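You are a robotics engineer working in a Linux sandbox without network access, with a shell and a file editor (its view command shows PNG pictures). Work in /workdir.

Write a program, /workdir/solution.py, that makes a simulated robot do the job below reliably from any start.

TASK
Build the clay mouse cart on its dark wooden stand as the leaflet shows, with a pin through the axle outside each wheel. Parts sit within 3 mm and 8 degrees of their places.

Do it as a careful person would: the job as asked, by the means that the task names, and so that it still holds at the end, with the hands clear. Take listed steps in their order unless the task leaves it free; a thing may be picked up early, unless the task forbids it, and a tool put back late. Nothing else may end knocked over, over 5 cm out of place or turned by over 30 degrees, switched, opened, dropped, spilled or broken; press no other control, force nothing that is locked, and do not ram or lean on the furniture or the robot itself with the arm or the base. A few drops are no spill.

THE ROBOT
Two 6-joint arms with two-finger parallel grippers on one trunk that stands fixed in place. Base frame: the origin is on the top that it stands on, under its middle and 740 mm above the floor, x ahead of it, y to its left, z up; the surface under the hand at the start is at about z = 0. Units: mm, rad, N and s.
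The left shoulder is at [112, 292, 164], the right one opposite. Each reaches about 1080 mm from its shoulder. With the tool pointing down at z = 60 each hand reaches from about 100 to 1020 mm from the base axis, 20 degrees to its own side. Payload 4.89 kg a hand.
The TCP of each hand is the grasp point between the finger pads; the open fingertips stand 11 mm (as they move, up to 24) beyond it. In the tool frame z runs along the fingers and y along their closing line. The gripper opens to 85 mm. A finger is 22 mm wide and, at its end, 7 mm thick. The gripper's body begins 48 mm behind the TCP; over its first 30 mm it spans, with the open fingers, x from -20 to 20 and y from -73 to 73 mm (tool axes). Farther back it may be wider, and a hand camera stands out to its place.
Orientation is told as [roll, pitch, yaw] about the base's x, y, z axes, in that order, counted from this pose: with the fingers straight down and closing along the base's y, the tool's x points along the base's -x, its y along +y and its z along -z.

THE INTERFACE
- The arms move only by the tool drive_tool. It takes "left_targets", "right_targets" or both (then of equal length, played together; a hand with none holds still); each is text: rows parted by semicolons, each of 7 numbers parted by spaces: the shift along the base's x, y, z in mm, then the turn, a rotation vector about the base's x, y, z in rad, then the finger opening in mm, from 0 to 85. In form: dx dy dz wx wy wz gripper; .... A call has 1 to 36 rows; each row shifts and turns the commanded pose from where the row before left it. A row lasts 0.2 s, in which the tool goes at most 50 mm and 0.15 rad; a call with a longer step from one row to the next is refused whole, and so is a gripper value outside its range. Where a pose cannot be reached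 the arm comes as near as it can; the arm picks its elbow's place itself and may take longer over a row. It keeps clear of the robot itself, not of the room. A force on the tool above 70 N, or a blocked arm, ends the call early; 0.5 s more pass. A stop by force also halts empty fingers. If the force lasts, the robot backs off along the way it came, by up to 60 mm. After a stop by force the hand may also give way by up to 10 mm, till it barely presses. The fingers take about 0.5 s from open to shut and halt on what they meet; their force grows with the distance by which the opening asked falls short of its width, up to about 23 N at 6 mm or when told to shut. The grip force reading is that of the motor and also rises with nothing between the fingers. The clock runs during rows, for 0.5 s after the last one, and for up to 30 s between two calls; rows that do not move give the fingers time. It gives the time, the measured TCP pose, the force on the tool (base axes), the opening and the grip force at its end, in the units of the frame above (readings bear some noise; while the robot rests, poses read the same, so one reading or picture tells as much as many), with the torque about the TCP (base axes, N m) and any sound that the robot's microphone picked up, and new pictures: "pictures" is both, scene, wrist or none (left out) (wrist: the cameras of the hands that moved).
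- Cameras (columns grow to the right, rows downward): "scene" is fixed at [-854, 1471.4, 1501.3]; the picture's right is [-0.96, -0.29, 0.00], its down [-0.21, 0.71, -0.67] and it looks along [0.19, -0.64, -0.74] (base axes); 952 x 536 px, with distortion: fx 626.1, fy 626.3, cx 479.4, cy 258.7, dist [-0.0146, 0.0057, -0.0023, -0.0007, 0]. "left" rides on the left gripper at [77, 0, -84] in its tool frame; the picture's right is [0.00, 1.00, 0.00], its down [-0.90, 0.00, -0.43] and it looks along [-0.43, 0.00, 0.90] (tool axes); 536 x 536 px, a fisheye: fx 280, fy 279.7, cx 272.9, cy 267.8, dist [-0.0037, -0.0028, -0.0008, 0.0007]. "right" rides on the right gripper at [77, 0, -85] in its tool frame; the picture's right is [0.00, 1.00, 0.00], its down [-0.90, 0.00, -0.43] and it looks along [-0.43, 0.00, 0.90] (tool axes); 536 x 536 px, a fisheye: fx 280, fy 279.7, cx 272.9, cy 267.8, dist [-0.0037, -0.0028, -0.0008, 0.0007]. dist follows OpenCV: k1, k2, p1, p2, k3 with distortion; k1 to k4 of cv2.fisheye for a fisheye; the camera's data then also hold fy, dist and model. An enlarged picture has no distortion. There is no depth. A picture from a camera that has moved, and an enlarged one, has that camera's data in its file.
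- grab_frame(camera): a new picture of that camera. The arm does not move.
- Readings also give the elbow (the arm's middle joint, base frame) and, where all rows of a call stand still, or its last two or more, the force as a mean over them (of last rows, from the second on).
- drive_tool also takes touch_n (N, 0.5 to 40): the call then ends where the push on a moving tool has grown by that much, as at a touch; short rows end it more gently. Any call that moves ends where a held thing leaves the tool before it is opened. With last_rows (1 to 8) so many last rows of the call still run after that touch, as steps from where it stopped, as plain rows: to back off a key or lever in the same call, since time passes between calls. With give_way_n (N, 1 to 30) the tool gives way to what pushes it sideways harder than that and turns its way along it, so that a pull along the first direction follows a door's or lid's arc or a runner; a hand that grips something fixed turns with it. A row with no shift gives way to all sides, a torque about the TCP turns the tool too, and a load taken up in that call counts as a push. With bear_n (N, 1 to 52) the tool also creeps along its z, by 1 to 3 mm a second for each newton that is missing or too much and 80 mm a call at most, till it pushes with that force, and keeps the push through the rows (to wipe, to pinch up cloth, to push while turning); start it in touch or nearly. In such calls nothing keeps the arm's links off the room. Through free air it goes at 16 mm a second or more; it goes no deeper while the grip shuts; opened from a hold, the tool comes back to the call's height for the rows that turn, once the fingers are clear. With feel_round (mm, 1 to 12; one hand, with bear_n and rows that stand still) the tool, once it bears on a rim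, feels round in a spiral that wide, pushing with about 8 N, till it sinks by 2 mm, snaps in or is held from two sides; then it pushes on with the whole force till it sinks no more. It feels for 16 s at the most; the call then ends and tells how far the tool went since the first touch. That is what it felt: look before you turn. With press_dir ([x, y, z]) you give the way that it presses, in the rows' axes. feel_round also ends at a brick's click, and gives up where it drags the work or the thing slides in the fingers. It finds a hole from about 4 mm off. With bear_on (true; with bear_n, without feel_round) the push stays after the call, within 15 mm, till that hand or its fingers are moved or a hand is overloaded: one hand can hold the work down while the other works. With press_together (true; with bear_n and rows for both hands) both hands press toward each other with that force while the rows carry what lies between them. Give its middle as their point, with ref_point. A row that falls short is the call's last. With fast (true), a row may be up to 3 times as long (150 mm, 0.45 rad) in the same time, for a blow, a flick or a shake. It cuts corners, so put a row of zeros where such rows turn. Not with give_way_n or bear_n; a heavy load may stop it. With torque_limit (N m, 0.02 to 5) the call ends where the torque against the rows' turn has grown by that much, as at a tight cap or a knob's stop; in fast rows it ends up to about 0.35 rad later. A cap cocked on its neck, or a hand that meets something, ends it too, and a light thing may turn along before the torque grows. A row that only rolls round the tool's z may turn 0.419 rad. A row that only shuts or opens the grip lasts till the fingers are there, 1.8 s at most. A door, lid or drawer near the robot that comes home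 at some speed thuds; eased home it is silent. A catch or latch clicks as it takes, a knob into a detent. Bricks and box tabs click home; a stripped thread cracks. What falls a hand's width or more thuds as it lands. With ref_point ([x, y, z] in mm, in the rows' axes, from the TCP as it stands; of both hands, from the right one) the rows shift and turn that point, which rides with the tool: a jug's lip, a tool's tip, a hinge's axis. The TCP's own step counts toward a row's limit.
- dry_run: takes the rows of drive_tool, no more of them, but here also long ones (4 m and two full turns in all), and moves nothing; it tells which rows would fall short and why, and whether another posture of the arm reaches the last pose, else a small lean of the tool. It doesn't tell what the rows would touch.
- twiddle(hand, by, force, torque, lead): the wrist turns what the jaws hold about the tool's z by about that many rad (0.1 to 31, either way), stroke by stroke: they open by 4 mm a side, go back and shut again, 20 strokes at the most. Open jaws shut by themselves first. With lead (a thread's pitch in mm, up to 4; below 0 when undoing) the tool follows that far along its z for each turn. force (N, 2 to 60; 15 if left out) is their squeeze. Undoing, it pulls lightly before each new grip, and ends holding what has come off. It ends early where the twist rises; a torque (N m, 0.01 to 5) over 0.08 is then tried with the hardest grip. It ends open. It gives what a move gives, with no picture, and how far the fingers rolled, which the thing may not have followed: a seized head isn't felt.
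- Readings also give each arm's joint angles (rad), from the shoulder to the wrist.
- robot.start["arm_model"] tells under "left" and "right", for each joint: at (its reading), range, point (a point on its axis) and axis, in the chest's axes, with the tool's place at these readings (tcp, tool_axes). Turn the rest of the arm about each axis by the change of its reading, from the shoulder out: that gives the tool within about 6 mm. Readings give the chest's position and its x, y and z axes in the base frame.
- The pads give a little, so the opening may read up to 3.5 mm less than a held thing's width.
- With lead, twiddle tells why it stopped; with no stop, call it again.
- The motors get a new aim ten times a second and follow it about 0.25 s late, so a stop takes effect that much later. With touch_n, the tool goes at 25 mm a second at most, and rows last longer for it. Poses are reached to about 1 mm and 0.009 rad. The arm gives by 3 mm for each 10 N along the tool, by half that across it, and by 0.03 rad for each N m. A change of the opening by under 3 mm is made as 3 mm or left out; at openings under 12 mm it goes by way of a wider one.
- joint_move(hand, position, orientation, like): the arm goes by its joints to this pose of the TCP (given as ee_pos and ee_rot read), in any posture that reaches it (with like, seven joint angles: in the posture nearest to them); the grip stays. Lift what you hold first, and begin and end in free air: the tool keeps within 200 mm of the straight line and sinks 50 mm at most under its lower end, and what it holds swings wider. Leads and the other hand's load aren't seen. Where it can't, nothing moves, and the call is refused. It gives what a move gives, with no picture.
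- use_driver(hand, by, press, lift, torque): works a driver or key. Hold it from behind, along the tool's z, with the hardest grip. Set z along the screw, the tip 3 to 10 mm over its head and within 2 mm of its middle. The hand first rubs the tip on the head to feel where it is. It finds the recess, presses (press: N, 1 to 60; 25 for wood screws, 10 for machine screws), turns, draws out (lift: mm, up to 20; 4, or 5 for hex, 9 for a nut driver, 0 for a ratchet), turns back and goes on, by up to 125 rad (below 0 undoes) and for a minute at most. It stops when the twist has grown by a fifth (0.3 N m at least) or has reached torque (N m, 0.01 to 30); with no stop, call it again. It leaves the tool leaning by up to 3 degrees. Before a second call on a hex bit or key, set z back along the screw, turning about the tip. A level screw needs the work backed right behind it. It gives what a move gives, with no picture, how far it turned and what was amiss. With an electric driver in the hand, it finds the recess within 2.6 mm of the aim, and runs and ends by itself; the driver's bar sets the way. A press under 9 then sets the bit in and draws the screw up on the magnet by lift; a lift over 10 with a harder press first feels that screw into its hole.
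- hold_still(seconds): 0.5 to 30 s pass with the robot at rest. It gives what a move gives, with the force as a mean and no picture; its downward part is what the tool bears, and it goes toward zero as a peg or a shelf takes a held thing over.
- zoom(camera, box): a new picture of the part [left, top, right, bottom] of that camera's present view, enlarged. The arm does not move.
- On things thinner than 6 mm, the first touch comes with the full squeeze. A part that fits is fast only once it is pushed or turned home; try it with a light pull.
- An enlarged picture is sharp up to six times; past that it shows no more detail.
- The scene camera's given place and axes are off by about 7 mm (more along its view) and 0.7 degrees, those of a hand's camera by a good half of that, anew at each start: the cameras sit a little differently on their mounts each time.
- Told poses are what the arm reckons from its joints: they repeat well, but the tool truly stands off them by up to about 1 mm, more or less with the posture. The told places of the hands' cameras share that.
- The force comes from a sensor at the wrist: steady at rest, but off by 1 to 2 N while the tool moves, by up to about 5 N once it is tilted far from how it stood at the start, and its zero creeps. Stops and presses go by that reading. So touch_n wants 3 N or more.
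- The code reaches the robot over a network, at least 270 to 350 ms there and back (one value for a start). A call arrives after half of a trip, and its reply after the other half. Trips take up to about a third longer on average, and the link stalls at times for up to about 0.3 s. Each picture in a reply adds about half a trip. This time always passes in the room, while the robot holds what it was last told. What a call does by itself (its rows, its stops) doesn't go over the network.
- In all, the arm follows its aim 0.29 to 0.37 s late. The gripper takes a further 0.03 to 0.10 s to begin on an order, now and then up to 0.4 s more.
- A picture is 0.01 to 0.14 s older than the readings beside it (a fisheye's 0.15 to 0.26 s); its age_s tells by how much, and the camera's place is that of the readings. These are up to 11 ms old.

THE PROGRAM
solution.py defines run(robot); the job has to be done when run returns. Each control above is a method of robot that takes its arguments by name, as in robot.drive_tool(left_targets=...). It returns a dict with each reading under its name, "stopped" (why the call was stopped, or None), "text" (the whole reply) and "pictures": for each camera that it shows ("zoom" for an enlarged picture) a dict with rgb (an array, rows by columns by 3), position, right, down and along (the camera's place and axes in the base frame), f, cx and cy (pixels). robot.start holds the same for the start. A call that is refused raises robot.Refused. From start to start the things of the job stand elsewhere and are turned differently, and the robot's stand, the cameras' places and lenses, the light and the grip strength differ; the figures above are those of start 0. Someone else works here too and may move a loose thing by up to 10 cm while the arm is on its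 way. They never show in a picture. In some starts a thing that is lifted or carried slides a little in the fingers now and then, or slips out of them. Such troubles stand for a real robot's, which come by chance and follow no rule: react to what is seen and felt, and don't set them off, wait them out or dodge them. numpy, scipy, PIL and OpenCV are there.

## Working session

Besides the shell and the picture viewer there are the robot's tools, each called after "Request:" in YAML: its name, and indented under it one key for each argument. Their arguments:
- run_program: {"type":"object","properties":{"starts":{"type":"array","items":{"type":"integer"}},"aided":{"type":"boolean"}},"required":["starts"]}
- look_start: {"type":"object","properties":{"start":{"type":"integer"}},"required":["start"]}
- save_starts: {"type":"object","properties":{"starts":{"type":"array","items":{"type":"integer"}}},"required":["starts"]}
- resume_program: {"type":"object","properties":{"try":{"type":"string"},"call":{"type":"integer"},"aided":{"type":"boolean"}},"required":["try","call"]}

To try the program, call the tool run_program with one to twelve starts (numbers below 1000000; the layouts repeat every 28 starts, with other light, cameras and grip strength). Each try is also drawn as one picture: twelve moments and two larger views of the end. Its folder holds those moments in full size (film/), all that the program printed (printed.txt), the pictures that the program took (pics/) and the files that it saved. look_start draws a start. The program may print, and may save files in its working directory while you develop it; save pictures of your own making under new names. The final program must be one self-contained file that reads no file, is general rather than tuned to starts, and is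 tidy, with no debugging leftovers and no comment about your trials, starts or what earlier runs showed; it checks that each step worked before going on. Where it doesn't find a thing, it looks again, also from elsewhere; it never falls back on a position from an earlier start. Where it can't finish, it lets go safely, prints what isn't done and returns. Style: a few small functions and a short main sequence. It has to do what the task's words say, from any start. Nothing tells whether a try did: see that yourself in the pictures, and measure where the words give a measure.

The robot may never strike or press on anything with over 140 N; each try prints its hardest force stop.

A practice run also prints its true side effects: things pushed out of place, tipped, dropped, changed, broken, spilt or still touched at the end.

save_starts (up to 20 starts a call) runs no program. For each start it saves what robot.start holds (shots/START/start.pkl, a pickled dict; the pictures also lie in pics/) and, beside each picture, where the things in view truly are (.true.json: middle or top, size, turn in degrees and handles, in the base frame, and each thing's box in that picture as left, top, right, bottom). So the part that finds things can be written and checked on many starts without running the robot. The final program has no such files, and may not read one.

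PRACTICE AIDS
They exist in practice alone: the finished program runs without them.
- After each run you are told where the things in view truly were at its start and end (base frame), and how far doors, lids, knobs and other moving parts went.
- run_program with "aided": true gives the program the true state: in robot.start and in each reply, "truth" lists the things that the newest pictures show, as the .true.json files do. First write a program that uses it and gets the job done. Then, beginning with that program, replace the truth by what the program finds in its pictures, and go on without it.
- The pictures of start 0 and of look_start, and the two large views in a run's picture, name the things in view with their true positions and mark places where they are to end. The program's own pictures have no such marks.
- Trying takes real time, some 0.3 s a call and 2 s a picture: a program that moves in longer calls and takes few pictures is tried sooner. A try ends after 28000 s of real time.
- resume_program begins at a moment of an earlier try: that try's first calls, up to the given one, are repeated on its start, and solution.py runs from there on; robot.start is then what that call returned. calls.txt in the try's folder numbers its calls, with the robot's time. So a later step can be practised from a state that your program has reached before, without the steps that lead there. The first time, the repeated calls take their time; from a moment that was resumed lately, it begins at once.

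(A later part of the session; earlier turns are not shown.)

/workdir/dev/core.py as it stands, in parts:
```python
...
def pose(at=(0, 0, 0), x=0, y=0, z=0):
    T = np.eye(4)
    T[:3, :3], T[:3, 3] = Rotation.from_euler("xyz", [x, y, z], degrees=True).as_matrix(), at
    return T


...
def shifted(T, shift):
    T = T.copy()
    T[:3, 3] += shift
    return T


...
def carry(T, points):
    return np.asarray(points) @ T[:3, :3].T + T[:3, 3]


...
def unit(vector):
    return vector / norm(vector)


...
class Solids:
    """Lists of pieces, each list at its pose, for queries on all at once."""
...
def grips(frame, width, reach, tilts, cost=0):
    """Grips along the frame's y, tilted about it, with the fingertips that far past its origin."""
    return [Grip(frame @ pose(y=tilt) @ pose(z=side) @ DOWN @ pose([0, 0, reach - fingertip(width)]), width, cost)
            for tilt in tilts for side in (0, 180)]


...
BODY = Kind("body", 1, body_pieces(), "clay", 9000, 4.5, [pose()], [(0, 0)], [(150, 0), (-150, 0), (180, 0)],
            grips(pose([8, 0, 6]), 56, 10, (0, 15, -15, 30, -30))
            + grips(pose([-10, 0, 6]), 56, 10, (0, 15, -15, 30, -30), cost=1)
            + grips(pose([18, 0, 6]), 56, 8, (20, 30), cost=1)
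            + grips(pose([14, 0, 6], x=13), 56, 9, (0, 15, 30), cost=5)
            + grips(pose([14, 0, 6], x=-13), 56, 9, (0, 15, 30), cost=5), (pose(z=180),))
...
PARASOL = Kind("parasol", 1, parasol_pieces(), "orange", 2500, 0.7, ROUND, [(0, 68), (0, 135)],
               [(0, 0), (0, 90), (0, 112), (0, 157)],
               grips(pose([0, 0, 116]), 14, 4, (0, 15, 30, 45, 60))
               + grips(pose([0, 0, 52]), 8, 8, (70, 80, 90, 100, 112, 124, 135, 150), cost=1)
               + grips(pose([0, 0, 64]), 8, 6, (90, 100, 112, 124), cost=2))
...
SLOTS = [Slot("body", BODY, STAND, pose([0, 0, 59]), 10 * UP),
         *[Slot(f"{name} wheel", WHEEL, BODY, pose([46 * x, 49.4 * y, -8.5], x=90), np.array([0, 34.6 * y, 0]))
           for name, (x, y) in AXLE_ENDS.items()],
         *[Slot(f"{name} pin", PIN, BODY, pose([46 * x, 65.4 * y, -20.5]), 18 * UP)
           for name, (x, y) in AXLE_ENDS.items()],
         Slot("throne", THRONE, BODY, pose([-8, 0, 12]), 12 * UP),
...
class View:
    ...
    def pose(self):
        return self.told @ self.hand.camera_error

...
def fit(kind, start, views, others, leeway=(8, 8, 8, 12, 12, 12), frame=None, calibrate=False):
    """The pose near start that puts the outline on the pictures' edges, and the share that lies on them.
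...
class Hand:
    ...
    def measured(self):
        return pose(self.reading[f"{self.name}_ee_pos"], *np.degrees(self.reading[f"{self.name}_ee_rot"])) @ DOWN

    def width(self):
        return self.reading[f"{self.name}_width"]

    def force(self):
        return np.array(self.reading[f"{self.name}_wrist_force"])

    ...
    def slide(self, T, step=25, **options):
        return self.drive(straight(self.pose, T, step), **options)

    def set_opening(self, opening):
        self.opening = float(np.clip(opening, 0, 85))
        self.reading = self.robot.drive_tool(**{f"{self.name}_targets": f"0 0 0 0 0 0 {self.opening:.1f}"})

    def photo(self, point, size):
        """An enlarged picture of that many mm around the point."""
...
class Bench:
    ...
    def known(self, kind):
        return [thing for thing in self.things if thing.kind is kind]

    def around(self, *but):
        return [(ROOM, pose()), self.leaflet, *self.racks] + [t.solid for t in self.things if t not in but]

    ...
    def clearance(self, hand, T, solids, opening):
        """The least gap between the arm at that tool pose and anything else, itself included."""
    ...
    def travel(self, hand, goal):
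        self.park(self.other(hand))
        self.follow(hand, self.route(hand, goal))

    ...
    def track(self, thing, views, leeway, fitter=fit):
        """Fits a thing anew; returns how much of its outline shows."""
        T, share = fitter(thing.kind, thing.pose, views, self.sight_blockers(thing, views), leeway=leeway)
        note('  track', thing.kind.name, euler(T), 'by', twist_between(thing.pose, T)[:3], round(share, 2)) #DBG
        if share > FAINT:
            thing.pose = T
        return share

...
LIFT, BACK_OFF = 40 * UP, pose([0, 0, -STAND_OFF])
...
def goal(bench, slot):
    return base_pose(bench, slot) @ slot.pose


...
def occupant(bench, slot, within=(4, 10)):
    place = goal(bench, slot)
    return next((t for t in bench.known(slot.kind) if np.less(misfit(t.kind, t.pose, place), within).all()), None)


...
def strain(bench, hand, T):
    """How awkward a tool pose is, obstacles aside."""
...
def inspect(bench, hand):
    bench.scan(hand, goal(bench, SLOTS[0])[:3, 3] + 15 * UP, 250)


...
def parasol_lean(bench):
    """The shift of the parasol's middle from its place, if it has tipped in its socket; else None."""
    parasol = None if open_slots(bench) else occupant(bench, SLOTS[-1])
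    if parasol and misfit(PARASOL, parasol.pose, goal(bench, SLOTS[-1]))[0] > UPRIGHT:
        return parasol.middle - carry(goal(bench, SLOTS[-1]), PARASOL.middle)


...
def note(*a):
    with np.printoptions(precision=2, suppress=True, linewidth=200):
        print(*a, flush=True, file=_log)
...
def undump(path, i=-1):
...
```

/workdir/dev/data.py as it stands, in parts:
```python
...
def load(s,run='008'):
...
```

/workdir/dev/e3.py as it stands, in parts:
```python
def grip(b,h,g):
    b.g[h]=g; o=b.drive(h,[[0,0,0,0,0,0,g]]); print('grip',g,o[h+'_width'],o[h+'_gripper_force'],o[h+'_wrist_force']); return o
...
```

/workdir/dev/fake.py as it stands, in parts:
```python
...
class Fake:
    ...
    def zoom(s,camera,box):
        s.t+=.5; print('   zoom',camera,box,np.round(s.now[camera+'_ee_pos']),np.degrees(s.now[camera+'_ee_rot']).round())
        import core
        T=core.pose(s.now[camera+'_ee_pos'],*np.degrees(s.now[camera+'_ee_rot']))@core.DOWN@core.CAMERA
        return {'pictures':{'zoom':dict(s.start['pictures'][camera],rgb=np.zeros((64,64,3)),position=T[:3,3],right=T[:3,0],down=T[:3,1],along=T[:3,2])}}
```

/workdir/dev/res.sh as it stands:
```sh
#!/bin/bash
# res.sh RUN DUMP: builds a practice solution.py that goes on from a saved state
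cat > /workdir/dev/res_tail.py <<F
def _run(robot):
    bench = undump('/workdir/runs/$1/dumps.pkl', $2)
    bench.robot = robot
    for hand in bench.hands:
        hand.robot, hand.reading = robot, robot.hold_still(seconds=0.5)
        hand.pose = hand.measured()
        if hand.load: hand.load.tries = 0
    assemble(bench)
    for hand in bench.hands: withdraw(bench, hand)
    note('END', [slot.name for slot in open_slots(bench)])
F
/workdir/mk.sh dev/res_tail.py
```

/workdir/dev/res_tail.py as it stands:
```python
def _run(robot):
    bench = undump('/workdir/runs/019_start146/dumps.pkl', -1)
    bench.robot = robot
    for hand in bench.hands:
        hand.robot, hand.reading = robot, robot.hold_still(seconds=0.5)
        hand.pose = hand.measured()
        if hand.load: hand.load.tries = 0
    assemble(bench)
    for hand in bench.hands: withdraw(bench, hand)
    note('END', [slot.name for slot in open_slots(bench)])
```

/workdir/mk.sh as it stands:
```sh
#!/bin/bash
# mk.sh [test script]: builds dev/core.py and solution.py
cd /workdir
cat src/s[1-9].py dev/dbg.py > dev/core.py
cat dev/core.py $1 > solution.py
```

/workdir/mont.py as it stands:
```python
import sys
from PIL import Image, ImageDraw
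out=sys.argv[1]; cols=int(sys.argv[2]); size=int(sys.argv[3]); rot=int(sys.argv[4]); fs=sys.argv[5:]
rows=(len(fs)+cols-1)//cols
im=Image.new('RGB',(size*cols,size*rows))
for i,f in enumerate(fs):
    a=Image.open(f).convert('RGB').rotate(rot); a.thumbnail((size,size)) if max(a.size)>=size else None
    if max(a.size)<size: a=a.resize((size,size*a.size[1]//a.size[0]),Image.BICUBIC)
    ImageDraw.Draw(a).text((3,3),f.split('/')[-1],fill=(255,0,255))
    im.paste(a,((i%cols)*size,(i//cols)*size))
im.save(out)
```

```bash
cd /workdir && cat src/s5.py dev/dbg.py dev/o17.py dev/sum.sh
```

```text
# ---------------------------------------------------------------------------- planning

HOVER, RUN_UP, STAND_OFF = 5, 8, 45
LIFT, BACK_OFF = 40 * UP, pose([0, 0, -STAND_OFF])
BOARD_LEVEL = [Piece(None, box([0, -600, 0], [700, 800, BOARD_TOP]))]


@dataclass
class Reach:
    """A way for a hand to hold a part at a pose, and the opening with which it comes or goes."""
    cost: float
    hand: Hand
    grip: Grip
    pose: np.ndarray
    opening: float


def base_pose(bench, slot):
    """Where the slot's base is, or will be."""
    if not bench.known(STAND):
        raise Setback("the stand is not in sight")
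    if slot.base is STAND or occupant(bench, SLOTS[0]):
        return bench.known(slot.base)[0].pose
    return goal(bench, SLOTS[0])


def goal(bench, slot):
    return base_pose(bench, slot) @ slot.pose


def way_out(bench, slot):
    """The shift that takes a part well clear of its slot."""
    way = base_pose(bench, slot)[:3, :3] @ slot.way_out
    return way + (HOVER + RUN_UP) * unit(way)


def misfit(kind, T, place):
    """By how many mm and degrees a part at T is off its place."""
    axes = [0, 2] if len(kind.twins) == 1 else [2]
    turn = min(max(angle(T[:3, axis], (place @ twin)[:3, axis]) for axis in axes) for twin in kind.twins)
    return norm(carry(T, kind.middle) - carry(place, kind.middle)), turn


def occupant(bench, slot, within=(4, 10)):
    place = goal(bench, slot)
    return next((t for t in bench.known(slot.kind) if np.less(misfit(t.kind, t.pose, place), within).all()), None)


def open_slots(bench):
    return [slot for slot in SLOTS if not (bench.known(STAND) and occupant(bench, slot))]


def loose_things(bench):
    mounted = [occupant(bench, slot) for slot in SLOTS if bench.known(STAND)]
    return [thing for thing in bench.things if thing not in mounted and thing.kind is not STAND]


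def strain(bench, hand, T):
    """How awkward a tool pose is, obstacles aside."""
    tilt = angle(T[:3, 2], -UP)
    q = hand.joints(T) if tilt < 100 else None
    if q is None:
        return np.inf
    margin = np.minimum(q - JOINT_RANGES[:, 0], JOINT_RANGES[:, 1] - q).min()
    return (tilt / 45) ** 2 + 0.1 / margin + 0.7 * (hand is not bench.nearer_hand(T[:3, 3])) + 3 * bench.repeats(T)


def reaches(bench, kind, place, way, but=(), holds=None):
    """The best Reach, if any, for each hand and grip on a part at that place, which leaves it by that way."""
    on_table = carry(place, kind.points)[:, 2].min() < BOARD_TOP / 2
    around = bench.around(*but) + [(bench.boards if on_table else BOARD_LEVEL, pose())]
    others, everything = Solids(around), Solids(around + [(kind.pieces, place)])
    hover = way - RUN_UP * unit(way)
    sight = Solids(around + [(kind.pieces, shifted(place, hover))])
    mouth = place[:3, 3] + hover - (HOVER - 1) * unit(way) + lathe([(2, 0), (6, 0)], 8)

    def reach(cost, hand, grip, T):
        tool, gap = T @ grip.pose, 10
        for shift in (0 * way, way / 3, way * 2 / 3, way, way + LIFT):
            gap = min(gap, bench.clearance(hand, shifted(tool, shift), others, grip.width))
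            if gap < 1:
                return None
        room, opening = max((min(bench.clearance(hand, tool @ pose([0, 0, -back]), everything, opening)
                                 for back in np.linspace(0, STAND_OFF, 5)), opening)
                            for opening in np.clip(grip.width + np.array([6, 12, 20]), 16, 85))
        hidden = way is not LIFT and (sight.entry((shifted(tool, hover) @ CAMERA)[:3, 3], mouth).min(axis=1) < 1).mean()
        return Reach(cost + 3 / gap + 3 / room + 3 * hidden, hand, grip, T, opening) if room > 1 else None

    found = {}
    for hand, grip in holds or product(bench.hands, kind.grips):
        poses = [place @ twin for twin in kind.twins]
        best = None
        for cost, T in sorted(((strain(bench, hand, T @ grip.pose), T) for T in poses), key=lambda pair: pair[0]):
            if cost + 0.7 < (best.cost if best else np.inf):
                best = min(filter(None, (best, reach(cost, hand, grip, T))), key=lambda r: r.cost, default=None)
        if best:
            found[hand, grip] = best
    return found


def cheapest(takes, puts):
    """The cost of the best hold that suits both ends of a move, and that hold."""
    return min(((takes[hold].cost + puts[hold].cost + hold[1].cost, hold) for hold in takes if hold in puts),
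               key=lambda pair: pair[0], default=(np.inf, None))


def way_off(bench, thing):
    """The way a thing has to leave: off the slot that it is on, else up."""
    slots = [slot for slot in SLOTS if slot.kind is thing.kind and occupant(bench, slot, (20, 25)) is thing]
    return way_out(bench, slots[0]) if slots else LIFT


def ways_to_take(bench, thing, but=()):
    way = way_off(bench, thing)
    others = Solids([(ROOM, pose())] + [t.solid for t in loose_things(bench) if t not in (thing, *but)])
    gaps = [others.distance(thing.points + way * part).min() for part in np.linspace(0, 1, 9)]
    return {} if min(gaps) < min(gaps[0], 0) - 1.5 else reaches(bench, thing.kind, thing.pose, way, (thing, *but))


def ways_to_mount(bench, slot, but=(), holds=None):
    return reaches(bench, slot.kind, goal(bench, slot), way_out(bench, slot), but, holds)


def free_spots(bench, near, but):
    """A few points of bare table with room around them, the nearest first."""
    solids, spots = Solids(bench.around(*but)[1:]), []
    inner = TABLE[14:-14:3, 16:-20:3].reshape(-1, 3)
    for spot in sorted(inner[solids.distance(inner + 30 * UP) > 90], key=lambda spot: norm(spot - near)):
        if all(norm(spot - other) > 90 for other in spots) and (bench.bare[norm(TABLE - spot, axis=2) < 70] > 0).all():
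            spots.append(spot)
    return spots[:7]


def prospect(bench, slot, T, mounts, but):
    """The cost of mounting a part that lies at T; much more if it has to be turned once more before."""
    def tilt(grip):
        return min(angle((slot.pose @ twin @ grip.pose)[:3, 2], -UP) for twin in slot.kind.twins)

    cost = cheapest(reaches(bench, slot.kind, T, LIFT, but, list(mounts)), mounts)[0] if mounts else np.inf
    takes = reaches(bench, slot.kind, T, LIFT, but) if cost > 30 else {}
    return min([cost] + [30 + take.cost + tilt(take.grip) / 5 for take in takes.values()])


def plan_aside(bench, kind, takes, near, but=()):
    """The hold and the Reach for laying a part on the table so that it is easy to mount from there."""
    slot = next(slot for slot in open_slots(bench) + SLOTS if slot.kind is kind)
    mounts = ways_to_mount(bench, slot, but)
    best = np.inf, None, None
    for spot in free_spots(bench, near, but):
        for (x, y), z in product(kind.rests, [0] if kind is WHEEL else range(0, 360, 45)):
            T = pose(spot, x, y, z) @ pose(-kind.middle)
            T = shifted(T, (0.5 - carry(T, kind.points)[:, 2].min()) * UP)
            puts = reaches(bench, kind, T, LIFT, but, list(takes))
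            cost, hold = cheapest(takes, puts)
            if cost + 4 < best[0]:
                cost += prospect(bench, slot, T, mounts, but)
                best = min(best, (cost, hold, puts[hold]), key=lambda plan: plan[0])
        if best[0] < 20:
            break
    return best[1:]


def plan_take(bench, slot, thing):
    """What to pick up, and how: the thing itself to mount or to turn it, or else one that is in its way."""
    takes, mounts = ways_to_take(bench, thing), ways_to_mount(bench, slot, [thing])
    cost, hold = cheapest(takes, mounts)
    while hold and not bench.route(hold[0], takes[hold].pose @ hold[1].pose @ BACK_OFF, takes[hold].opening):
        del takes[hold]
        cost, hold = cheapest(takes, mounts)
    note('plan', slot.name, euler(thing.pose), len(takes), len(mounts), round(cost, 1)) #DBG
    if cost < 14:
        return thing, takes[hold]
    near = [t for t in loose_things(bench) if t is not thing and Solids([t.solid]).distance(thing.points).min() < 90]
    blockers = [t for t in near if cheapest(ways_to_take(bench, thing, [t]), mounts)[0] < min(cost, 14)]
    for other in blockers + [thing] + ([] if takes else near):
        ways = ways_to_take(bench, other)
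        aside = plan_aside(bench, other.kind, ways, other.middle, [other])[0] if ways else None
        note('  aside', other.kind.name, len(ways), aside is not None) #DBG
        if aside:
            return other, ways[aside]
    return hold and (thing, takes[hold])


def plan_shove(bench, thing):
    """A hand, its pose with shut fingers behind the thing, and a shift to where that can be taken; or None."""
    points, parts = thing.points, np.linspace(0, 1, 13)
    solids = Solids(bench.around(thing) + [(bench.boards, pose())])

    def trouble(shift):
        gaps = [solids.distance(points + 3 * UP + shift * part).min() for part in parts]
        free = min(gaps) > min(gaps[0], 0) - 2
        takes = reaches(bench, thing.kind, shifted(thing.pose, shift), LIFT, [thing]) if free else {}
        return min((take.cost + take.grip.cost for take in takes.values()), default=np.inf) + norm(shift) / 40

    def pushers(shift):
        along = unit(shift)
        behind = thing.middle + (((points - thing.middle) @ along).min() - 16) * along
        frame = pose([*behind[:2], points[:, 2].min()], z=np.degrees(np.arctan2(along[1], along[0])))
        for aside, x, y, z in product((0, 4, -4), (0, 12, -12, 55, -55), (0, -20, -55), range(0, 360, 90)):
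            T = frame @ pose([0, aside, 0], x, y) @ pose(z=z) @ DOWN @ pose([0, 0, -fingertip(0)])
            yield shifted(T, (frame[2, 3] + 6.5 - carry(T, gripper_balls(0)[:, :3])[:, 2].min()) * UP)

    def room(hand, T, shift):
        gap = 10
        for U in [shifted(T, shift * part) for part in parts] + [T @ BACK_OFF]:
            gap = gap > 0 and min(gap, bench.clearance(hand, U, solids, 0) - bench.slack)
        return gap

    heading = goal(bench, SLOTS[0])[:3, 0] * [1, 1, 0]
    shifts = [length * carry(pose(z=z), heading) for z in range(0, 360, 15) for length in (40, 80, 120, 170)]
    for cost, shift in sorted(((trouble(shift), shift) for shift in shifts), key=lambda pair: pair[0])[:20]:
        stroke = shift + 15 * unit(shift)
        ways = [(hand, T, stroke) for hand, T in product(bench.hands, pushers(shift)) if cost < np.inf]
        ways = [(strain(bench, *way[:2]) + 3 / gap, way) for way in ways if (gap := room(*way)) > 0.5]
        if ways:
            return min(ways, key=lambda pair: pair[0])[1]


import pickle, warnings
warnings.simplefilter('ignore')
_log = open('log.txt', 'w')
def note(*a):
    with np.printoptions(precision=2, suppress=True, linewidth=200):
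        print(*a, flush=True, file=_log)
def euler(T): return np.r_[T[:3,3],Rotation.from_matrix(T[:3,:3]).as_euler('xyz',degrees=True)].round(1)
def _strip(r): return dict(r, pictures={k: {a: b for a, b in v.items() if a != 'rgb'} for k, v in (r.get('pictures') or {}).items()})
class _Rec:
    def __init__(s, robot):
        s.robot, s.start, s.Refused, s.f = robot, robot.start, robot.Refused, open('calls.pkl', 'wb')
        pickle.dump(('start', {}, _strip(robot.start)), s.f)
    def __getattr__(s, name):
        def call(**k):
            r = getattr(s.robot, name)(**k)
            pickle.dump((name, k, _strip(r)), s.f); s.f.flush()
            if r.get('stopped') and 'as much as was asked' not in r['stopped']: note('STOPPED', r['stopped'][:150], r['time'])
            return r
        return call
_run = run
def run(robot): _run(_Rec(robot))
_dumps = []
def dump(bench):
    nm = lambda t: (t.kind.name, t.pose)
    d = dict(things=[nm(t) for t in bench.things], leaflet=(bench.leaflet[0][0].points, bench.leaflet[1]), racks=[(r[0][0].points, r[1]) for r in bench.racks], bare=bench.bare, boarded=bench.boarded, bumps=bench.tried,
             hands=[dict(pose=h.pose, opening=h.opening, reading=_strip(h.reading), camera_error=h.camera_error, white=h.white, mounts=h.mounts,
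                         load=h.load and (h.load.kind.name, h.load.pose, h.load.grasped, h.load.width, h.load.origin)) for h in bench.hands])
    _dumps.append(d); pickle.dump(_dumps, open('dumps.pkl', 'wb')); return len(_dumps) - 1
def undump(path, i=-1):
    d = pickle.load(open(path, 'rb'))[i]; K = {k.name: k for k in KINDS}
    class R: start = d['hands'][0]['reading']
    b = Bench(R); b.things = [Thing(K[n], T) for n, T in d['things']]; b.tried = d['bumps']
    if 'boarded' in d: b.bare, b.boarded = [cv2.resize(d[k], TABLE.shape[1::-1]) for k in ('bare', 'boarded')]; b.map_table([])
    else: b.bare = d['bare'].reshape(57, 121).T
    b.leaflet = [Piece(None, d['leaflet'][0])], d['leaflet'][1]; b.racks = [([Piece(None, p)], T) for p, T in d['racks']]
    for h, e in zip(b.hands, d['hands']):
        vars(h).update(e); h.load = e['load'] and Load(K[e['load'][0]], *e['load'][1:])
    return b
from o3 import *
import glob,sys
for r in sorted(sum((glob.glob(f'../runs/{a}_*') for a in sys.argv[1:]),[])):
    b=undump(r+'/dumps.pkl'); B=b.known(BODY)[0].pose; P=b.known(PARASOL)[0]; T=inv(B)@P.pose; G=SLOTS[-1].pose
    L=[l for l in open(r+'/log.txt') if l.startswith('mount parasol')][-1]
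    print(r[-3:],'lean',round(angle(P.pose[:3,2],UP),1),'point',(T[:3,3]-G[:3,3]).round(1),'mid',round(misfit(PARASOL,T,G)[0],1),'tool',L.split('[')[1].split(']')[0].split()[3:5])
#!/bin/bash
for d in /workdir/runs/$1_start*; do echo "== $(basename $d) $(tail -1 $d/calls.txt | cut -d' ' -f2)s: $(grep -E '^(mount|aside|SETBACK|STOPPED|END)' $d/log.txt | sed -E 's/^mount (rear|front) (left|right) (.).*/\3/; s/^mount (....).*/\1/; s/^aside (.).*/ASIDE\1/; s/^SETBACK (.*) \[.*/[\1]/' | tr '\n' ' ' | cut -c1-${2:-700})"; done
```

```bash
cd /workdir && dev/res.sh 019_start146 -1 && tail -3 runs/019_start146/calls.txt && ls runs | tail -20
```

```text
444 940.7 s drive_tool
445 941.1 s zoom
446 949.4 s drive_tool
017_start93
017_start97
017_start99
018_start112
018_start115
018_start116
018_start119
019_start143
019_start144
019_start146
019_start147
019_start148
019_start150
019_start151
019_start152
019_start154
019_start156
019_start159
019_start160
020_start10
```

Request:
resume_program:
  try: "019_start146"
  call: 446

```text
start 146: the program ran to its end; ended at 1071 s after 63 calls; force stops 0; side effects: none; picture: runs/021_start146/film.png
truly, at the start (base frame, mm): wooden cart stand middle [343.0, 154.0, 35.0], turned -89.0 degrees; cart body middle [297.0, 503.0, 48.0], turned -77.0 degrees; green wheel middle [326.0, 308.0, 41.0], turned -179.0 degrees; yellow pin middle [414.0, 359.0, 42.0], turned -89.0 degrees; green wheel middle [361.0, 2.0, 41.0], turned 174.0 degrees; yellow pin middle [450.0, -2.0, 42.0], turned -96.0 degrees; green wheel middle [221.0, 306.0, 41.0], turned -179.0 degrees; yellow pin middle [415.0, 304.0, 42.0], turned -89.0 degrees; green wheel middle [256.0, 12.0, 41.0], turned 174.0 degrees; yellow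 pin middle [444.0, -56.0, 42.0], turned -96.0 degrees; red throne middle [214.0, -48.0, 38.0], turned 92.0 degrees; orange parasol middle [403.0, -282.0, 46.0], turned -23.0 degrees; parasol board middle [333.0, -66.0, 17.0], turned -96.0 degrees; leaflet middle [602.0, 225.0, 133.0], turned -89.0 degrees; cart body board middle [303.0, 418.0, 16.0], turned -89.0 degrees
truly, at the end (base frame, mm): wooden cart stand middle [343.0, 153.0, 35.0], turned -89.0 degrees; cart body middle [330.0, 153.0, 80.0], turned -90.0 degrees; green wheel middle [389.0, 202.0, 52.0], turned 0.0 degrees; yellow pin middle [298.0, 219.0, 69.0], turned -66.0 degrees; green wheel middle [389.0, 105.0, 52.0], turned 180.0 degrees; yellow pin middle [388.0, 88.0, 69.0], turned -77.0 degrees; green wheel middle [297.0, 204.0, 52.0], turned 0.0 degrees; yellow pin middle [390.0, 219.0, 69.0], turned -61.0 degrees; green wheel middle [297.0, 103.0, 52.0], turned 180.0 degrees; yellow pin middle [299.0, 88.0, 69.0], turned 133.0 degrees; red throne middle [351.0, 153.0, 100.0], turned -90.0 degrees; orange parasol middle [404.0, 153.0, 137.0], turned 1.0 degrees; cloth middle [326.0, 752.0, 26.0], its own corners [[323.0, 753.0, 1.0], [283.0, 845.0, 10.0], [275.0, 702.0, 16.0], [271.0, 649.0, 1.0]], 20% lying open; leaflet middle [515.0, -594.0, 513.0], turned -180.0 degrees; parasol board middle [333.0, -66.0, 17.0], turned -96.0 degrees; cart body board middle [303.0, 418.0, 16.0], turned -89.0 degrees
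```

```bash
cd /workdir && grep -E 'STRA|cage|SETBACK|STOP|parasol|END' runs/021_start146/log.txt; grep -o 'orange parasol middle[^;]*;' runs/019_start146/*.txt | head; ls runs/021_start146
```

```text
mount STRA left [-1.97 -2.86 -0.33] [403.4 154.  209.3  -0.2  -0.1 -34.5] 0
  cage 15.3 [ 0.18  0.33 -0.08]
  track parasol [403.1 153.7  73.6  -2.9   1.3  84.1] by [ 0.46 -0.84  0.93] 0.81
mount STRA left [-2.63  1.59 -0.75] [402.8 154.  210.7  -0.1   0.1  58.8] 1
  cage 15.6 [ 0.03 -0.19  0.1 ]
  track parasol [403.2 153.7  73.7  -2.8  -0.   81.1] by [0.07 0.03 0.19] 0.86
mount STRA left [-2.82  0.45 -0.57] [403.  153.8 210.7  -0.    0.1  80.9] 2
  cage 15.6 [-0.01 -0.06  0.29]
  track parasol [402.3 152.7  73.7   0.8   0.4  81.5] by [-0.88 -1.03 -0.06] 0.9
END []
calls.pkl
calls.txt
dumps.pkl
film
film.png
log.txt
pics
printed.txt
solution.py
```

View /workdir/runs/021_start146/film.png

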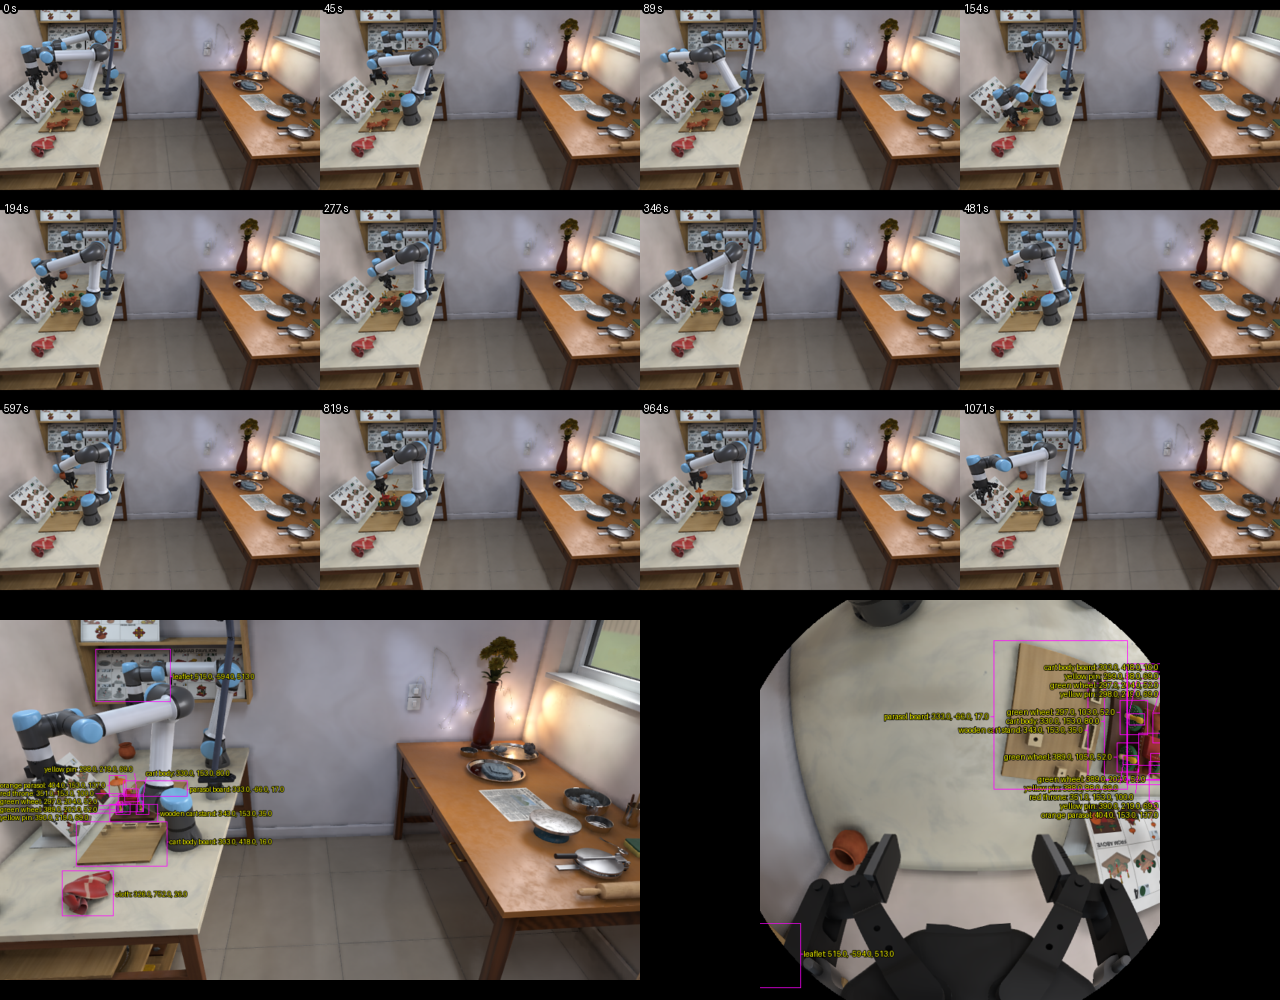

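```bash
cd /workdir/dev && export OMP_NUM_THREADS=1 OPENBLAS_NUM_THREADS=1 && python o17.py 017 019; cat o3.py | head -30; cat ed.py
```

```text
101 lean 2.8 point [ 0.2  0.1 -0.2] mid 3.3 tool ['0.6', '-45.1']
102 lean 0.7 point [-0.9  0.   0.4] mid 0.4 tool ['1.5', '-68.9']
106 lean 1.5 point [ 2.1  0.9 -0. ] mid 2.3 tool ['-33.4', '89.6']
107 lean 3.9 point [-0.8 -0.5  0.1] mid 3.3 tool ['0.6', '-29.6']
110 lean 2.7 point [ 0.6  0.2 -0.2] mid 3.5 tool ['-0.2', '-29.7']
111 lean 2.6 point [ 0.2  0.1 -0.3] mid 2.9 tool ['0.5', '-45.4']
t85 lean 3.4 point [ 1.1  0.9 -0.1] mid 2.7 tool ['0.4', '-45.']
t86 lean 0.3 point [ 0.4 -0.1  0.1] mid 0.3 tool ['1.7', '-60.1']
t89 lean 2.8 point [0.3 0.1 0.5] mid 2.9 tool ['1.3', '-44.9']
t93 lean 3.8 point [ 1.2 -0.4 -0.1] mid 3.2 tool ['0.6', '-70.1']
t97 lean 3.2 point [ 1.8  1.3 -0.2] mid 3.2 tool ['0.1', '-69.7']
t99 lean 0.7 point [ 1.3 -0.2 -0.2] mid 0.6 tool ['0.7', '-69.8']
143 lean 3.8 point [-0.2  0.8 -0. ] mid 3.4 tool ['0.5', '-69.8']
144 lean 3.0 point [ 0.   0.3 -0.3] mid 3.5 tool ['-62.3', '89.9']
146 lean 3.5 point [ 0.7 -1.  -0.2] mid 3.5 tool ['0.2', '-70.']
147 lean 0.5 point [-0.  -0.2 -0.3] mid 0.4 tool ['0.9', '-70.1']
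148 lean 2.3 point [ 0.6  0.4 -1. ] mid 3.0 tool ['0.6', '-70.1']
150 lean 3.3 point [-0.5  0.3  0.6] mid 3.4 tool ['0.7', '89.1']
151 lean 0.2 point [ 0.4 -0.5 -0.1] mid 0.4 tool ['-1.5', '-80.3']
152 lean 5.0 point [ 3.   0.9 -0.2] mid 2.2 tool ['0.5', '-44.7']
154 lean 2.9 point [0.  0.1 0.1] mid 3.2 tool ['-0.6', '-69.8']
156 lean 0.1 point [-0.  -0.3  0.3] mid 0.6 tool ['0.2', '-80.6']
159 lean 4.2 point [2.2 0.4 0.2] mid 2.6 tool ['-1.', '-79.9']
160 lean 0.2 point [ 0.3 -0.1  0. ] mid 0.2 tool ['-1.4', '79.2']
from core import *
import core
np.set_printoptions(precision=2,suppress=True,linewidth=200)
core.note=lambda *a:print('   ',*a)
def why(b,h,T,solids,opening):
    q=h.joints(T)
    if q is None: return 'unreachable'
    arm,g=h.chain(q)[1],gripper_balls(opening).copy(); g0=g.copy(); g[:,:3]=carry(T,g[:,:3]); balls=np.vstack([g,arm[5:]])
    d=solids.distance(balls[:,:3])-balls[:,3]-np.where(norm(balls[:,:3]-T[:3,3],axis=1)>100,6,0); i=d.argmin()
    return f'{d[i]:.1f} ball {g0[i] if i<len(g) else ("arm",i-len(g)+5)} at {balls[i]} self {ball_gap(g,arm[:22]):.0f} other {ball_gap(balls,b.other(h).parked)-10:.0f} q {q}'
if __name__=='__main__':
    b=undump('../runs/010_start14/dumps.pkl'); th,take=plan_take(b,SLOTS[-1],b.known(PARASOL)[0]); h=take.hand
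    G=take.pose@take.grip.pose@pose([0,0,-45]); s=Solids(b.around()); print(h.name,euler(G@DOWN),why(b,h,G,s,30))
    for T in h.swing(h.pose,shifted(G,80*UP)): print(euler(T@DOWN),why(b,h,T,s,30)[:90])
    b=undump('../runs/010_start6/dumps.pkl'); h=b.left; slot=open_slots(b)[0]; print(slot.name); s=Solids(b.around())
    P=goal(b,slot); 
    for tw in WHEEL.twins:
        T=P@tw@inv(h.load.pose)
        if angle(T[:3,2],-UP)<20: print(euler(T@DOWN),why(b,h,T,s,14)); print('     ',why(b,h,T,s,20))
def sub(f,*pairs):
    f='/workdir/src/'+f+'.py'; s=open(f).read()
    for a,b in pairs:
        assert s.count(a)==1,(f,a,s.count(a))
        s=s.replace(a,b)
    open(f,'w').write(s)
```

```bash
cd /workdir && ls shots | head -3; ls shots/0/pics shots/0 2>/dev/null | head -20; python - <<'E'
import json,glob
f=sorted(glob.glob('shots/*/pics/*right.true.json')+glob.glob('shots/*/*right.true.json'))[0]
d=json.load(open(f)); print(f); print(json.dumps(d)[:900])
E
cat dev/pp.py
```

```text
0
1
10
shots/0:
pics
start.pkl

shots/0/pics:
000_left.json
000_left.png
000_left.true.json
000_right.json
000_right.png
000_right.true.json
000_scene.json
000_scene.png
000_scene.true.json
shots/0/pics/000_right.true.json
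{"time_s": 0.0, "things": [{"name": "wooden cart stand", "centre": [346.0, 103.0, 35.0], "size": [170.0, 200.0, 69.0], "yaw": -85.0, "tilt": 0, "foot_top_z": [0.0, 70.0], "box": [270, 19, 443, 197]}, {"name": "cart body", "centre": [472.0, 445.0, 45.0], "size": [154.0, 176.0, 71.0], "yaw": -107.0, "tilt": 7, "foot_top_z": [-2.0, 92.0], "box": [476, 158, 571, 274]}, {"name": "green wheel", "centre": [369.0, 259.0, 41.0], "size": [58.0, 58.0, 14.0], "yaw": 175.0, "tilt": 90, "foot_top_z": [11.0, 72.0], "box": [445, 112, 491, 169]}, {"name": "yellow pin", "centre": [462.0, 300.0, 42.0], "size": [13.0, 13.0, 56.0], "yaw": -95.0, "tilt": 0, "foot_top_z": [14.0, 70.0], "box": [474, 207, 495, 223]}, {"name": "green wheel", "centre": [409.0, -45.0, 41.0], "size": [58.0, 58.0, 14.0], "yaw": -180.0, "tilt": 90, "foot_top_z": [11.0, 72.0], "box": [206, 126, 232, 179]}, {"name": "yellow pin", "centr
import glob,subprocess,sys
run='/workdir/runs/'+sys.argv[1]; a,b=map(float,sys.argv[2:4]); size=sys.argv[4] if len(sys.argv)>4 else '400'
z=[l.split() for l in open(run+'/calls.txt') if 'zoom' in l]; p=sorted(glob.glob(run+'/pics/*zoom.png'),key=lambda f:int(f.split('/')[-1].split('_')[0]))
sel=[(l[1],f) for l,f in zip(z,p) if a<float(l[1])<b]; print(len(z),len(p),[(t,f[-12:-9]) for t,f in sel])
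subprocess.run(['python','/workdir/mont.py','/tmp/a.png',str(min(len(sel),1200//int(size))),size,'0']+[f for t,f in sel])
```

```bash
cd /workdir && cat > dev/t_str.py <<'F'
def truth_of(bench):
    r = bench.robot.zoom(camera='left', box=[100, 100, 436, 436])
    t = r.get('truth'); t = t if isinstance(t, list) else sum([v if isinstance(v, list) else v.get('things', []) for v in t.values()], []) if isinstance(t, dict) and 'things' not in t else (t or {}).get('things', [])
    return [(x['centre'], x['tilt']) for x in t if x['name'] == 'orange parasol'][:1]

def cage_for(bench, lean):
    slot, body = SLOTS[-1], bench.known(BODY)[0]
    x, y, _ = lean @ goal(bench, slot)[:3, :3]
    cages = [slot.pose @ pose(z=np.degrees(np.arctan2(-x, y))) @ grip.pose for grip in PARASOL.grips[:2]]
    solids = Solids(bench.around(occupant(bench, slot)))
    ways = [(hand, cage) for hand, cage in product([bench.left], cages) if bench.clearance(hand, body.pose @ cage, solids, 38) > 4]
    return min(ways, key=lambda way: strain(bench, way[0], body.pose @ way[1]))

def knob_off(bench, hand, what):
    body, parasol = bench.known(BODY)[0], bench.known(PARASOL)[0]
    view = hand.photo(parasol.middle, 170)
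    G = goal(bench, SLOTS[-1])
    T, share = max((fit(PARASOL, S, [view], bench.around(parasol)[1:], (0.3, 0.3, 0.3, 4, 4, 0.1), G) for S in (G, shifted(parasol.pose, (G - parasol.pose)[:3, 3]))), key=lambda p: p[1])
    off = carry(T, [0, 0, 116]) - carry(G, [0, 0, 116])
    parasol.pose = T
    note('E    ', what, 'knob', off @ hand.pose[:3, :3], 'tool', carry(inv(hand.pose), carry(G, [0, 0, 116])), round(share, 2), hand.width(), hand.force(), truth_of(bench))
    return off * [1, 1, 0]

def enter(bench, lean):
    hand, cage = cage_for(bench, lean); body = bench.known(BODY)[0]
    hand.set_opening(38)
    bench.travel(hand, body.pose @ cage @ BACK_OFF)
    for _ in range(2):
        hand.slide(body.pose @ cage, step=4, touch_n=4)
        bench.track(body, [hand.photo(body.middle, 190)], (1.5, 1.5, 0.4, 0.4, 0.4, 1))
    return hand

def leave(bench, hand):
    hand.set_opening(38); bench.robot.hold_still(seconds=1); knob_off(bench, hand, 'open')
    hand.slide(hand.pose @ BACK_OFF, step=10)

def _run(robot):
    bench = undump('/workdir/runs/019_start146/dumps.pkl', -1)
    bench.robot = robot
    for hand in bench.hands:
        hand.robot, hand.reading = robot, robot.hold_still(seconds=0.5)
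        hand.pose = hand.measured()
    rng = np.random.default_rng(1)
    for i in range(12):
        how = ['grip', 'slow', 'grip0'][i % 3]
        if parasol_lean(bench) is None:
            a = rng.uniform(0, 6.28); d = np.array([np.cos(a), np.sin(a), 0])
            hand = enter(bench, d); hand.set_opening(24); hand.slide(shifted(hand.pose, 9 * d), step=2)
            hand.set_opening(50); hand.slide(hand.pose @ BACK_OFF, step=10); inspect(bench, hand)
        lean = parasol_lean(bench); note('E', i, how, lean, truth_of(bench))
        if lean is None: continue
        hand = enter(bench, lean); off = knob_off(bench, hand, 'in')
        if how == 'slow':
            home = hand.pose; d = unit(off); y = home[:3, 1] * np.sign(home[:3, 1] @ d)
            hand.slide(shifted(home, 6 * y), step=2); hand.set_opening(20); knob_off(bench, hand, 'at')
            hand.slide(shifted(home, -3 * y), step=0.6); knob_off(bench, hand, 'pushed')
        else:
            hand.set_opening(28); hand.set_opening(0); off = knob_off(bench, hand, 'held')
            if how == 'grip':
                hand.slide(shifted(hand.pose, -off), step=1); knob_off(bench, hand, 'moved')
            hand.set_opening(16); bench.robot.hold_still(seconds=1); knob_off(bench, hand, 'loose')
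        leave(bench, hand); inspect(bench, hand)
        note('E  ->', parasol_lean(bench), truth_of(bench))
F
./mk.sh dev/t_str.py
```

```text
(no output)
```

Request:
resume_program:
  try: "019_start146"
  call: 446
  aided: true

```text
start 146: the program ran to its end; ended at 1701 s after 472 calls; force stops 0; side effects: none; picture: runs/022_start146/film.png
truly, at the start (base frame, mm): wooden cart stand middle [343.0, 154.0, 35.0], turned -89.0 degrees; cart body middle [297.0, 503.0, 48.0], turned -77.0 degrees; green wheel middle [326.0, 308.0, 41.0], turned -179.0 degrees; yellow pin middle [414.0, 359.0, 42.0], turned -89.0 degrees; green wheel middle [361.0, 2.0, 41.0], turned 174.0 degrees; yellow pin middle [450.0, -2.0, 42.0], turned -96.0 degrees; green wheel middle [221.0, 306.0, 41.0], turned -179.0 degrees; yellow pin middle [415.0, 304.0, 42.0], turned -89.0 degrees; green wheel middle [256.0, 12.0, 41.0], turned 174.0 degrees; yellow pin middle [444.0, -56.0, 42.0], turned -96.0 degrees; red throne middle [214.0, -48.0, 38.0], turned 92.0 degrees; orange parasol middle [403.0, -282.0, 46.0], turned -23.0 degrees; parasol board middle [333.0, -66.0, 17.0], turned -96.0 degrees; leaflet middle [602.0, 225.0, 133.0], turned -89.0 degrees; cart body board middle [303.0, 418.0, 16.0], turned -89.0 degrees
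truly, at the end (base frame, mm): wooden cart stand middle [343.0, 153.0, 35.0], turned -89.0 degrees; cart body middle [330.0, 153.0, 80.0], turned -90.0 degrees; green wheel middle [389.0, 202.0, 52.0], turned 0.0 degrees; yellow pin middle [298.0, 219.0, 69.0], turned -66.0 degrees; green wheel middle [389.0, 105.0, 52.0], turned 180.0 degrees; yellow pin middle [388.0, 88.0, 69.0], turned -76.0 degrees; green wheel middle [297.0, 204.0, 52.0], turned 0.0 degrees; yellow pin middle [390.0, 219.0, 69.0], turned -61.0 degrees; green wheel middle [297.0, 103.0, 52.0], turned 180.0 degrees; yellow pin middle [298.0, 88.0, 69.0], turned 134.0 degrees; red throne middle [351.0, 153.0, 100.0], turned -90.0 degrees; orange parasol middle [406.0, 156.0, 137.0], turned 1.0 degrees; leaflet middle [602.0, 225.0, 133.0], turned -89.0 degrees; cart body board middle [303.0, 418.0, 16.0], turned -89.0 degrees; leaflet middle [515.0, -594.0, 513.0], turned -180.0 degrees; parasol board middle [333.0, -66.0, 17.0], turned -96.0 degrees
```

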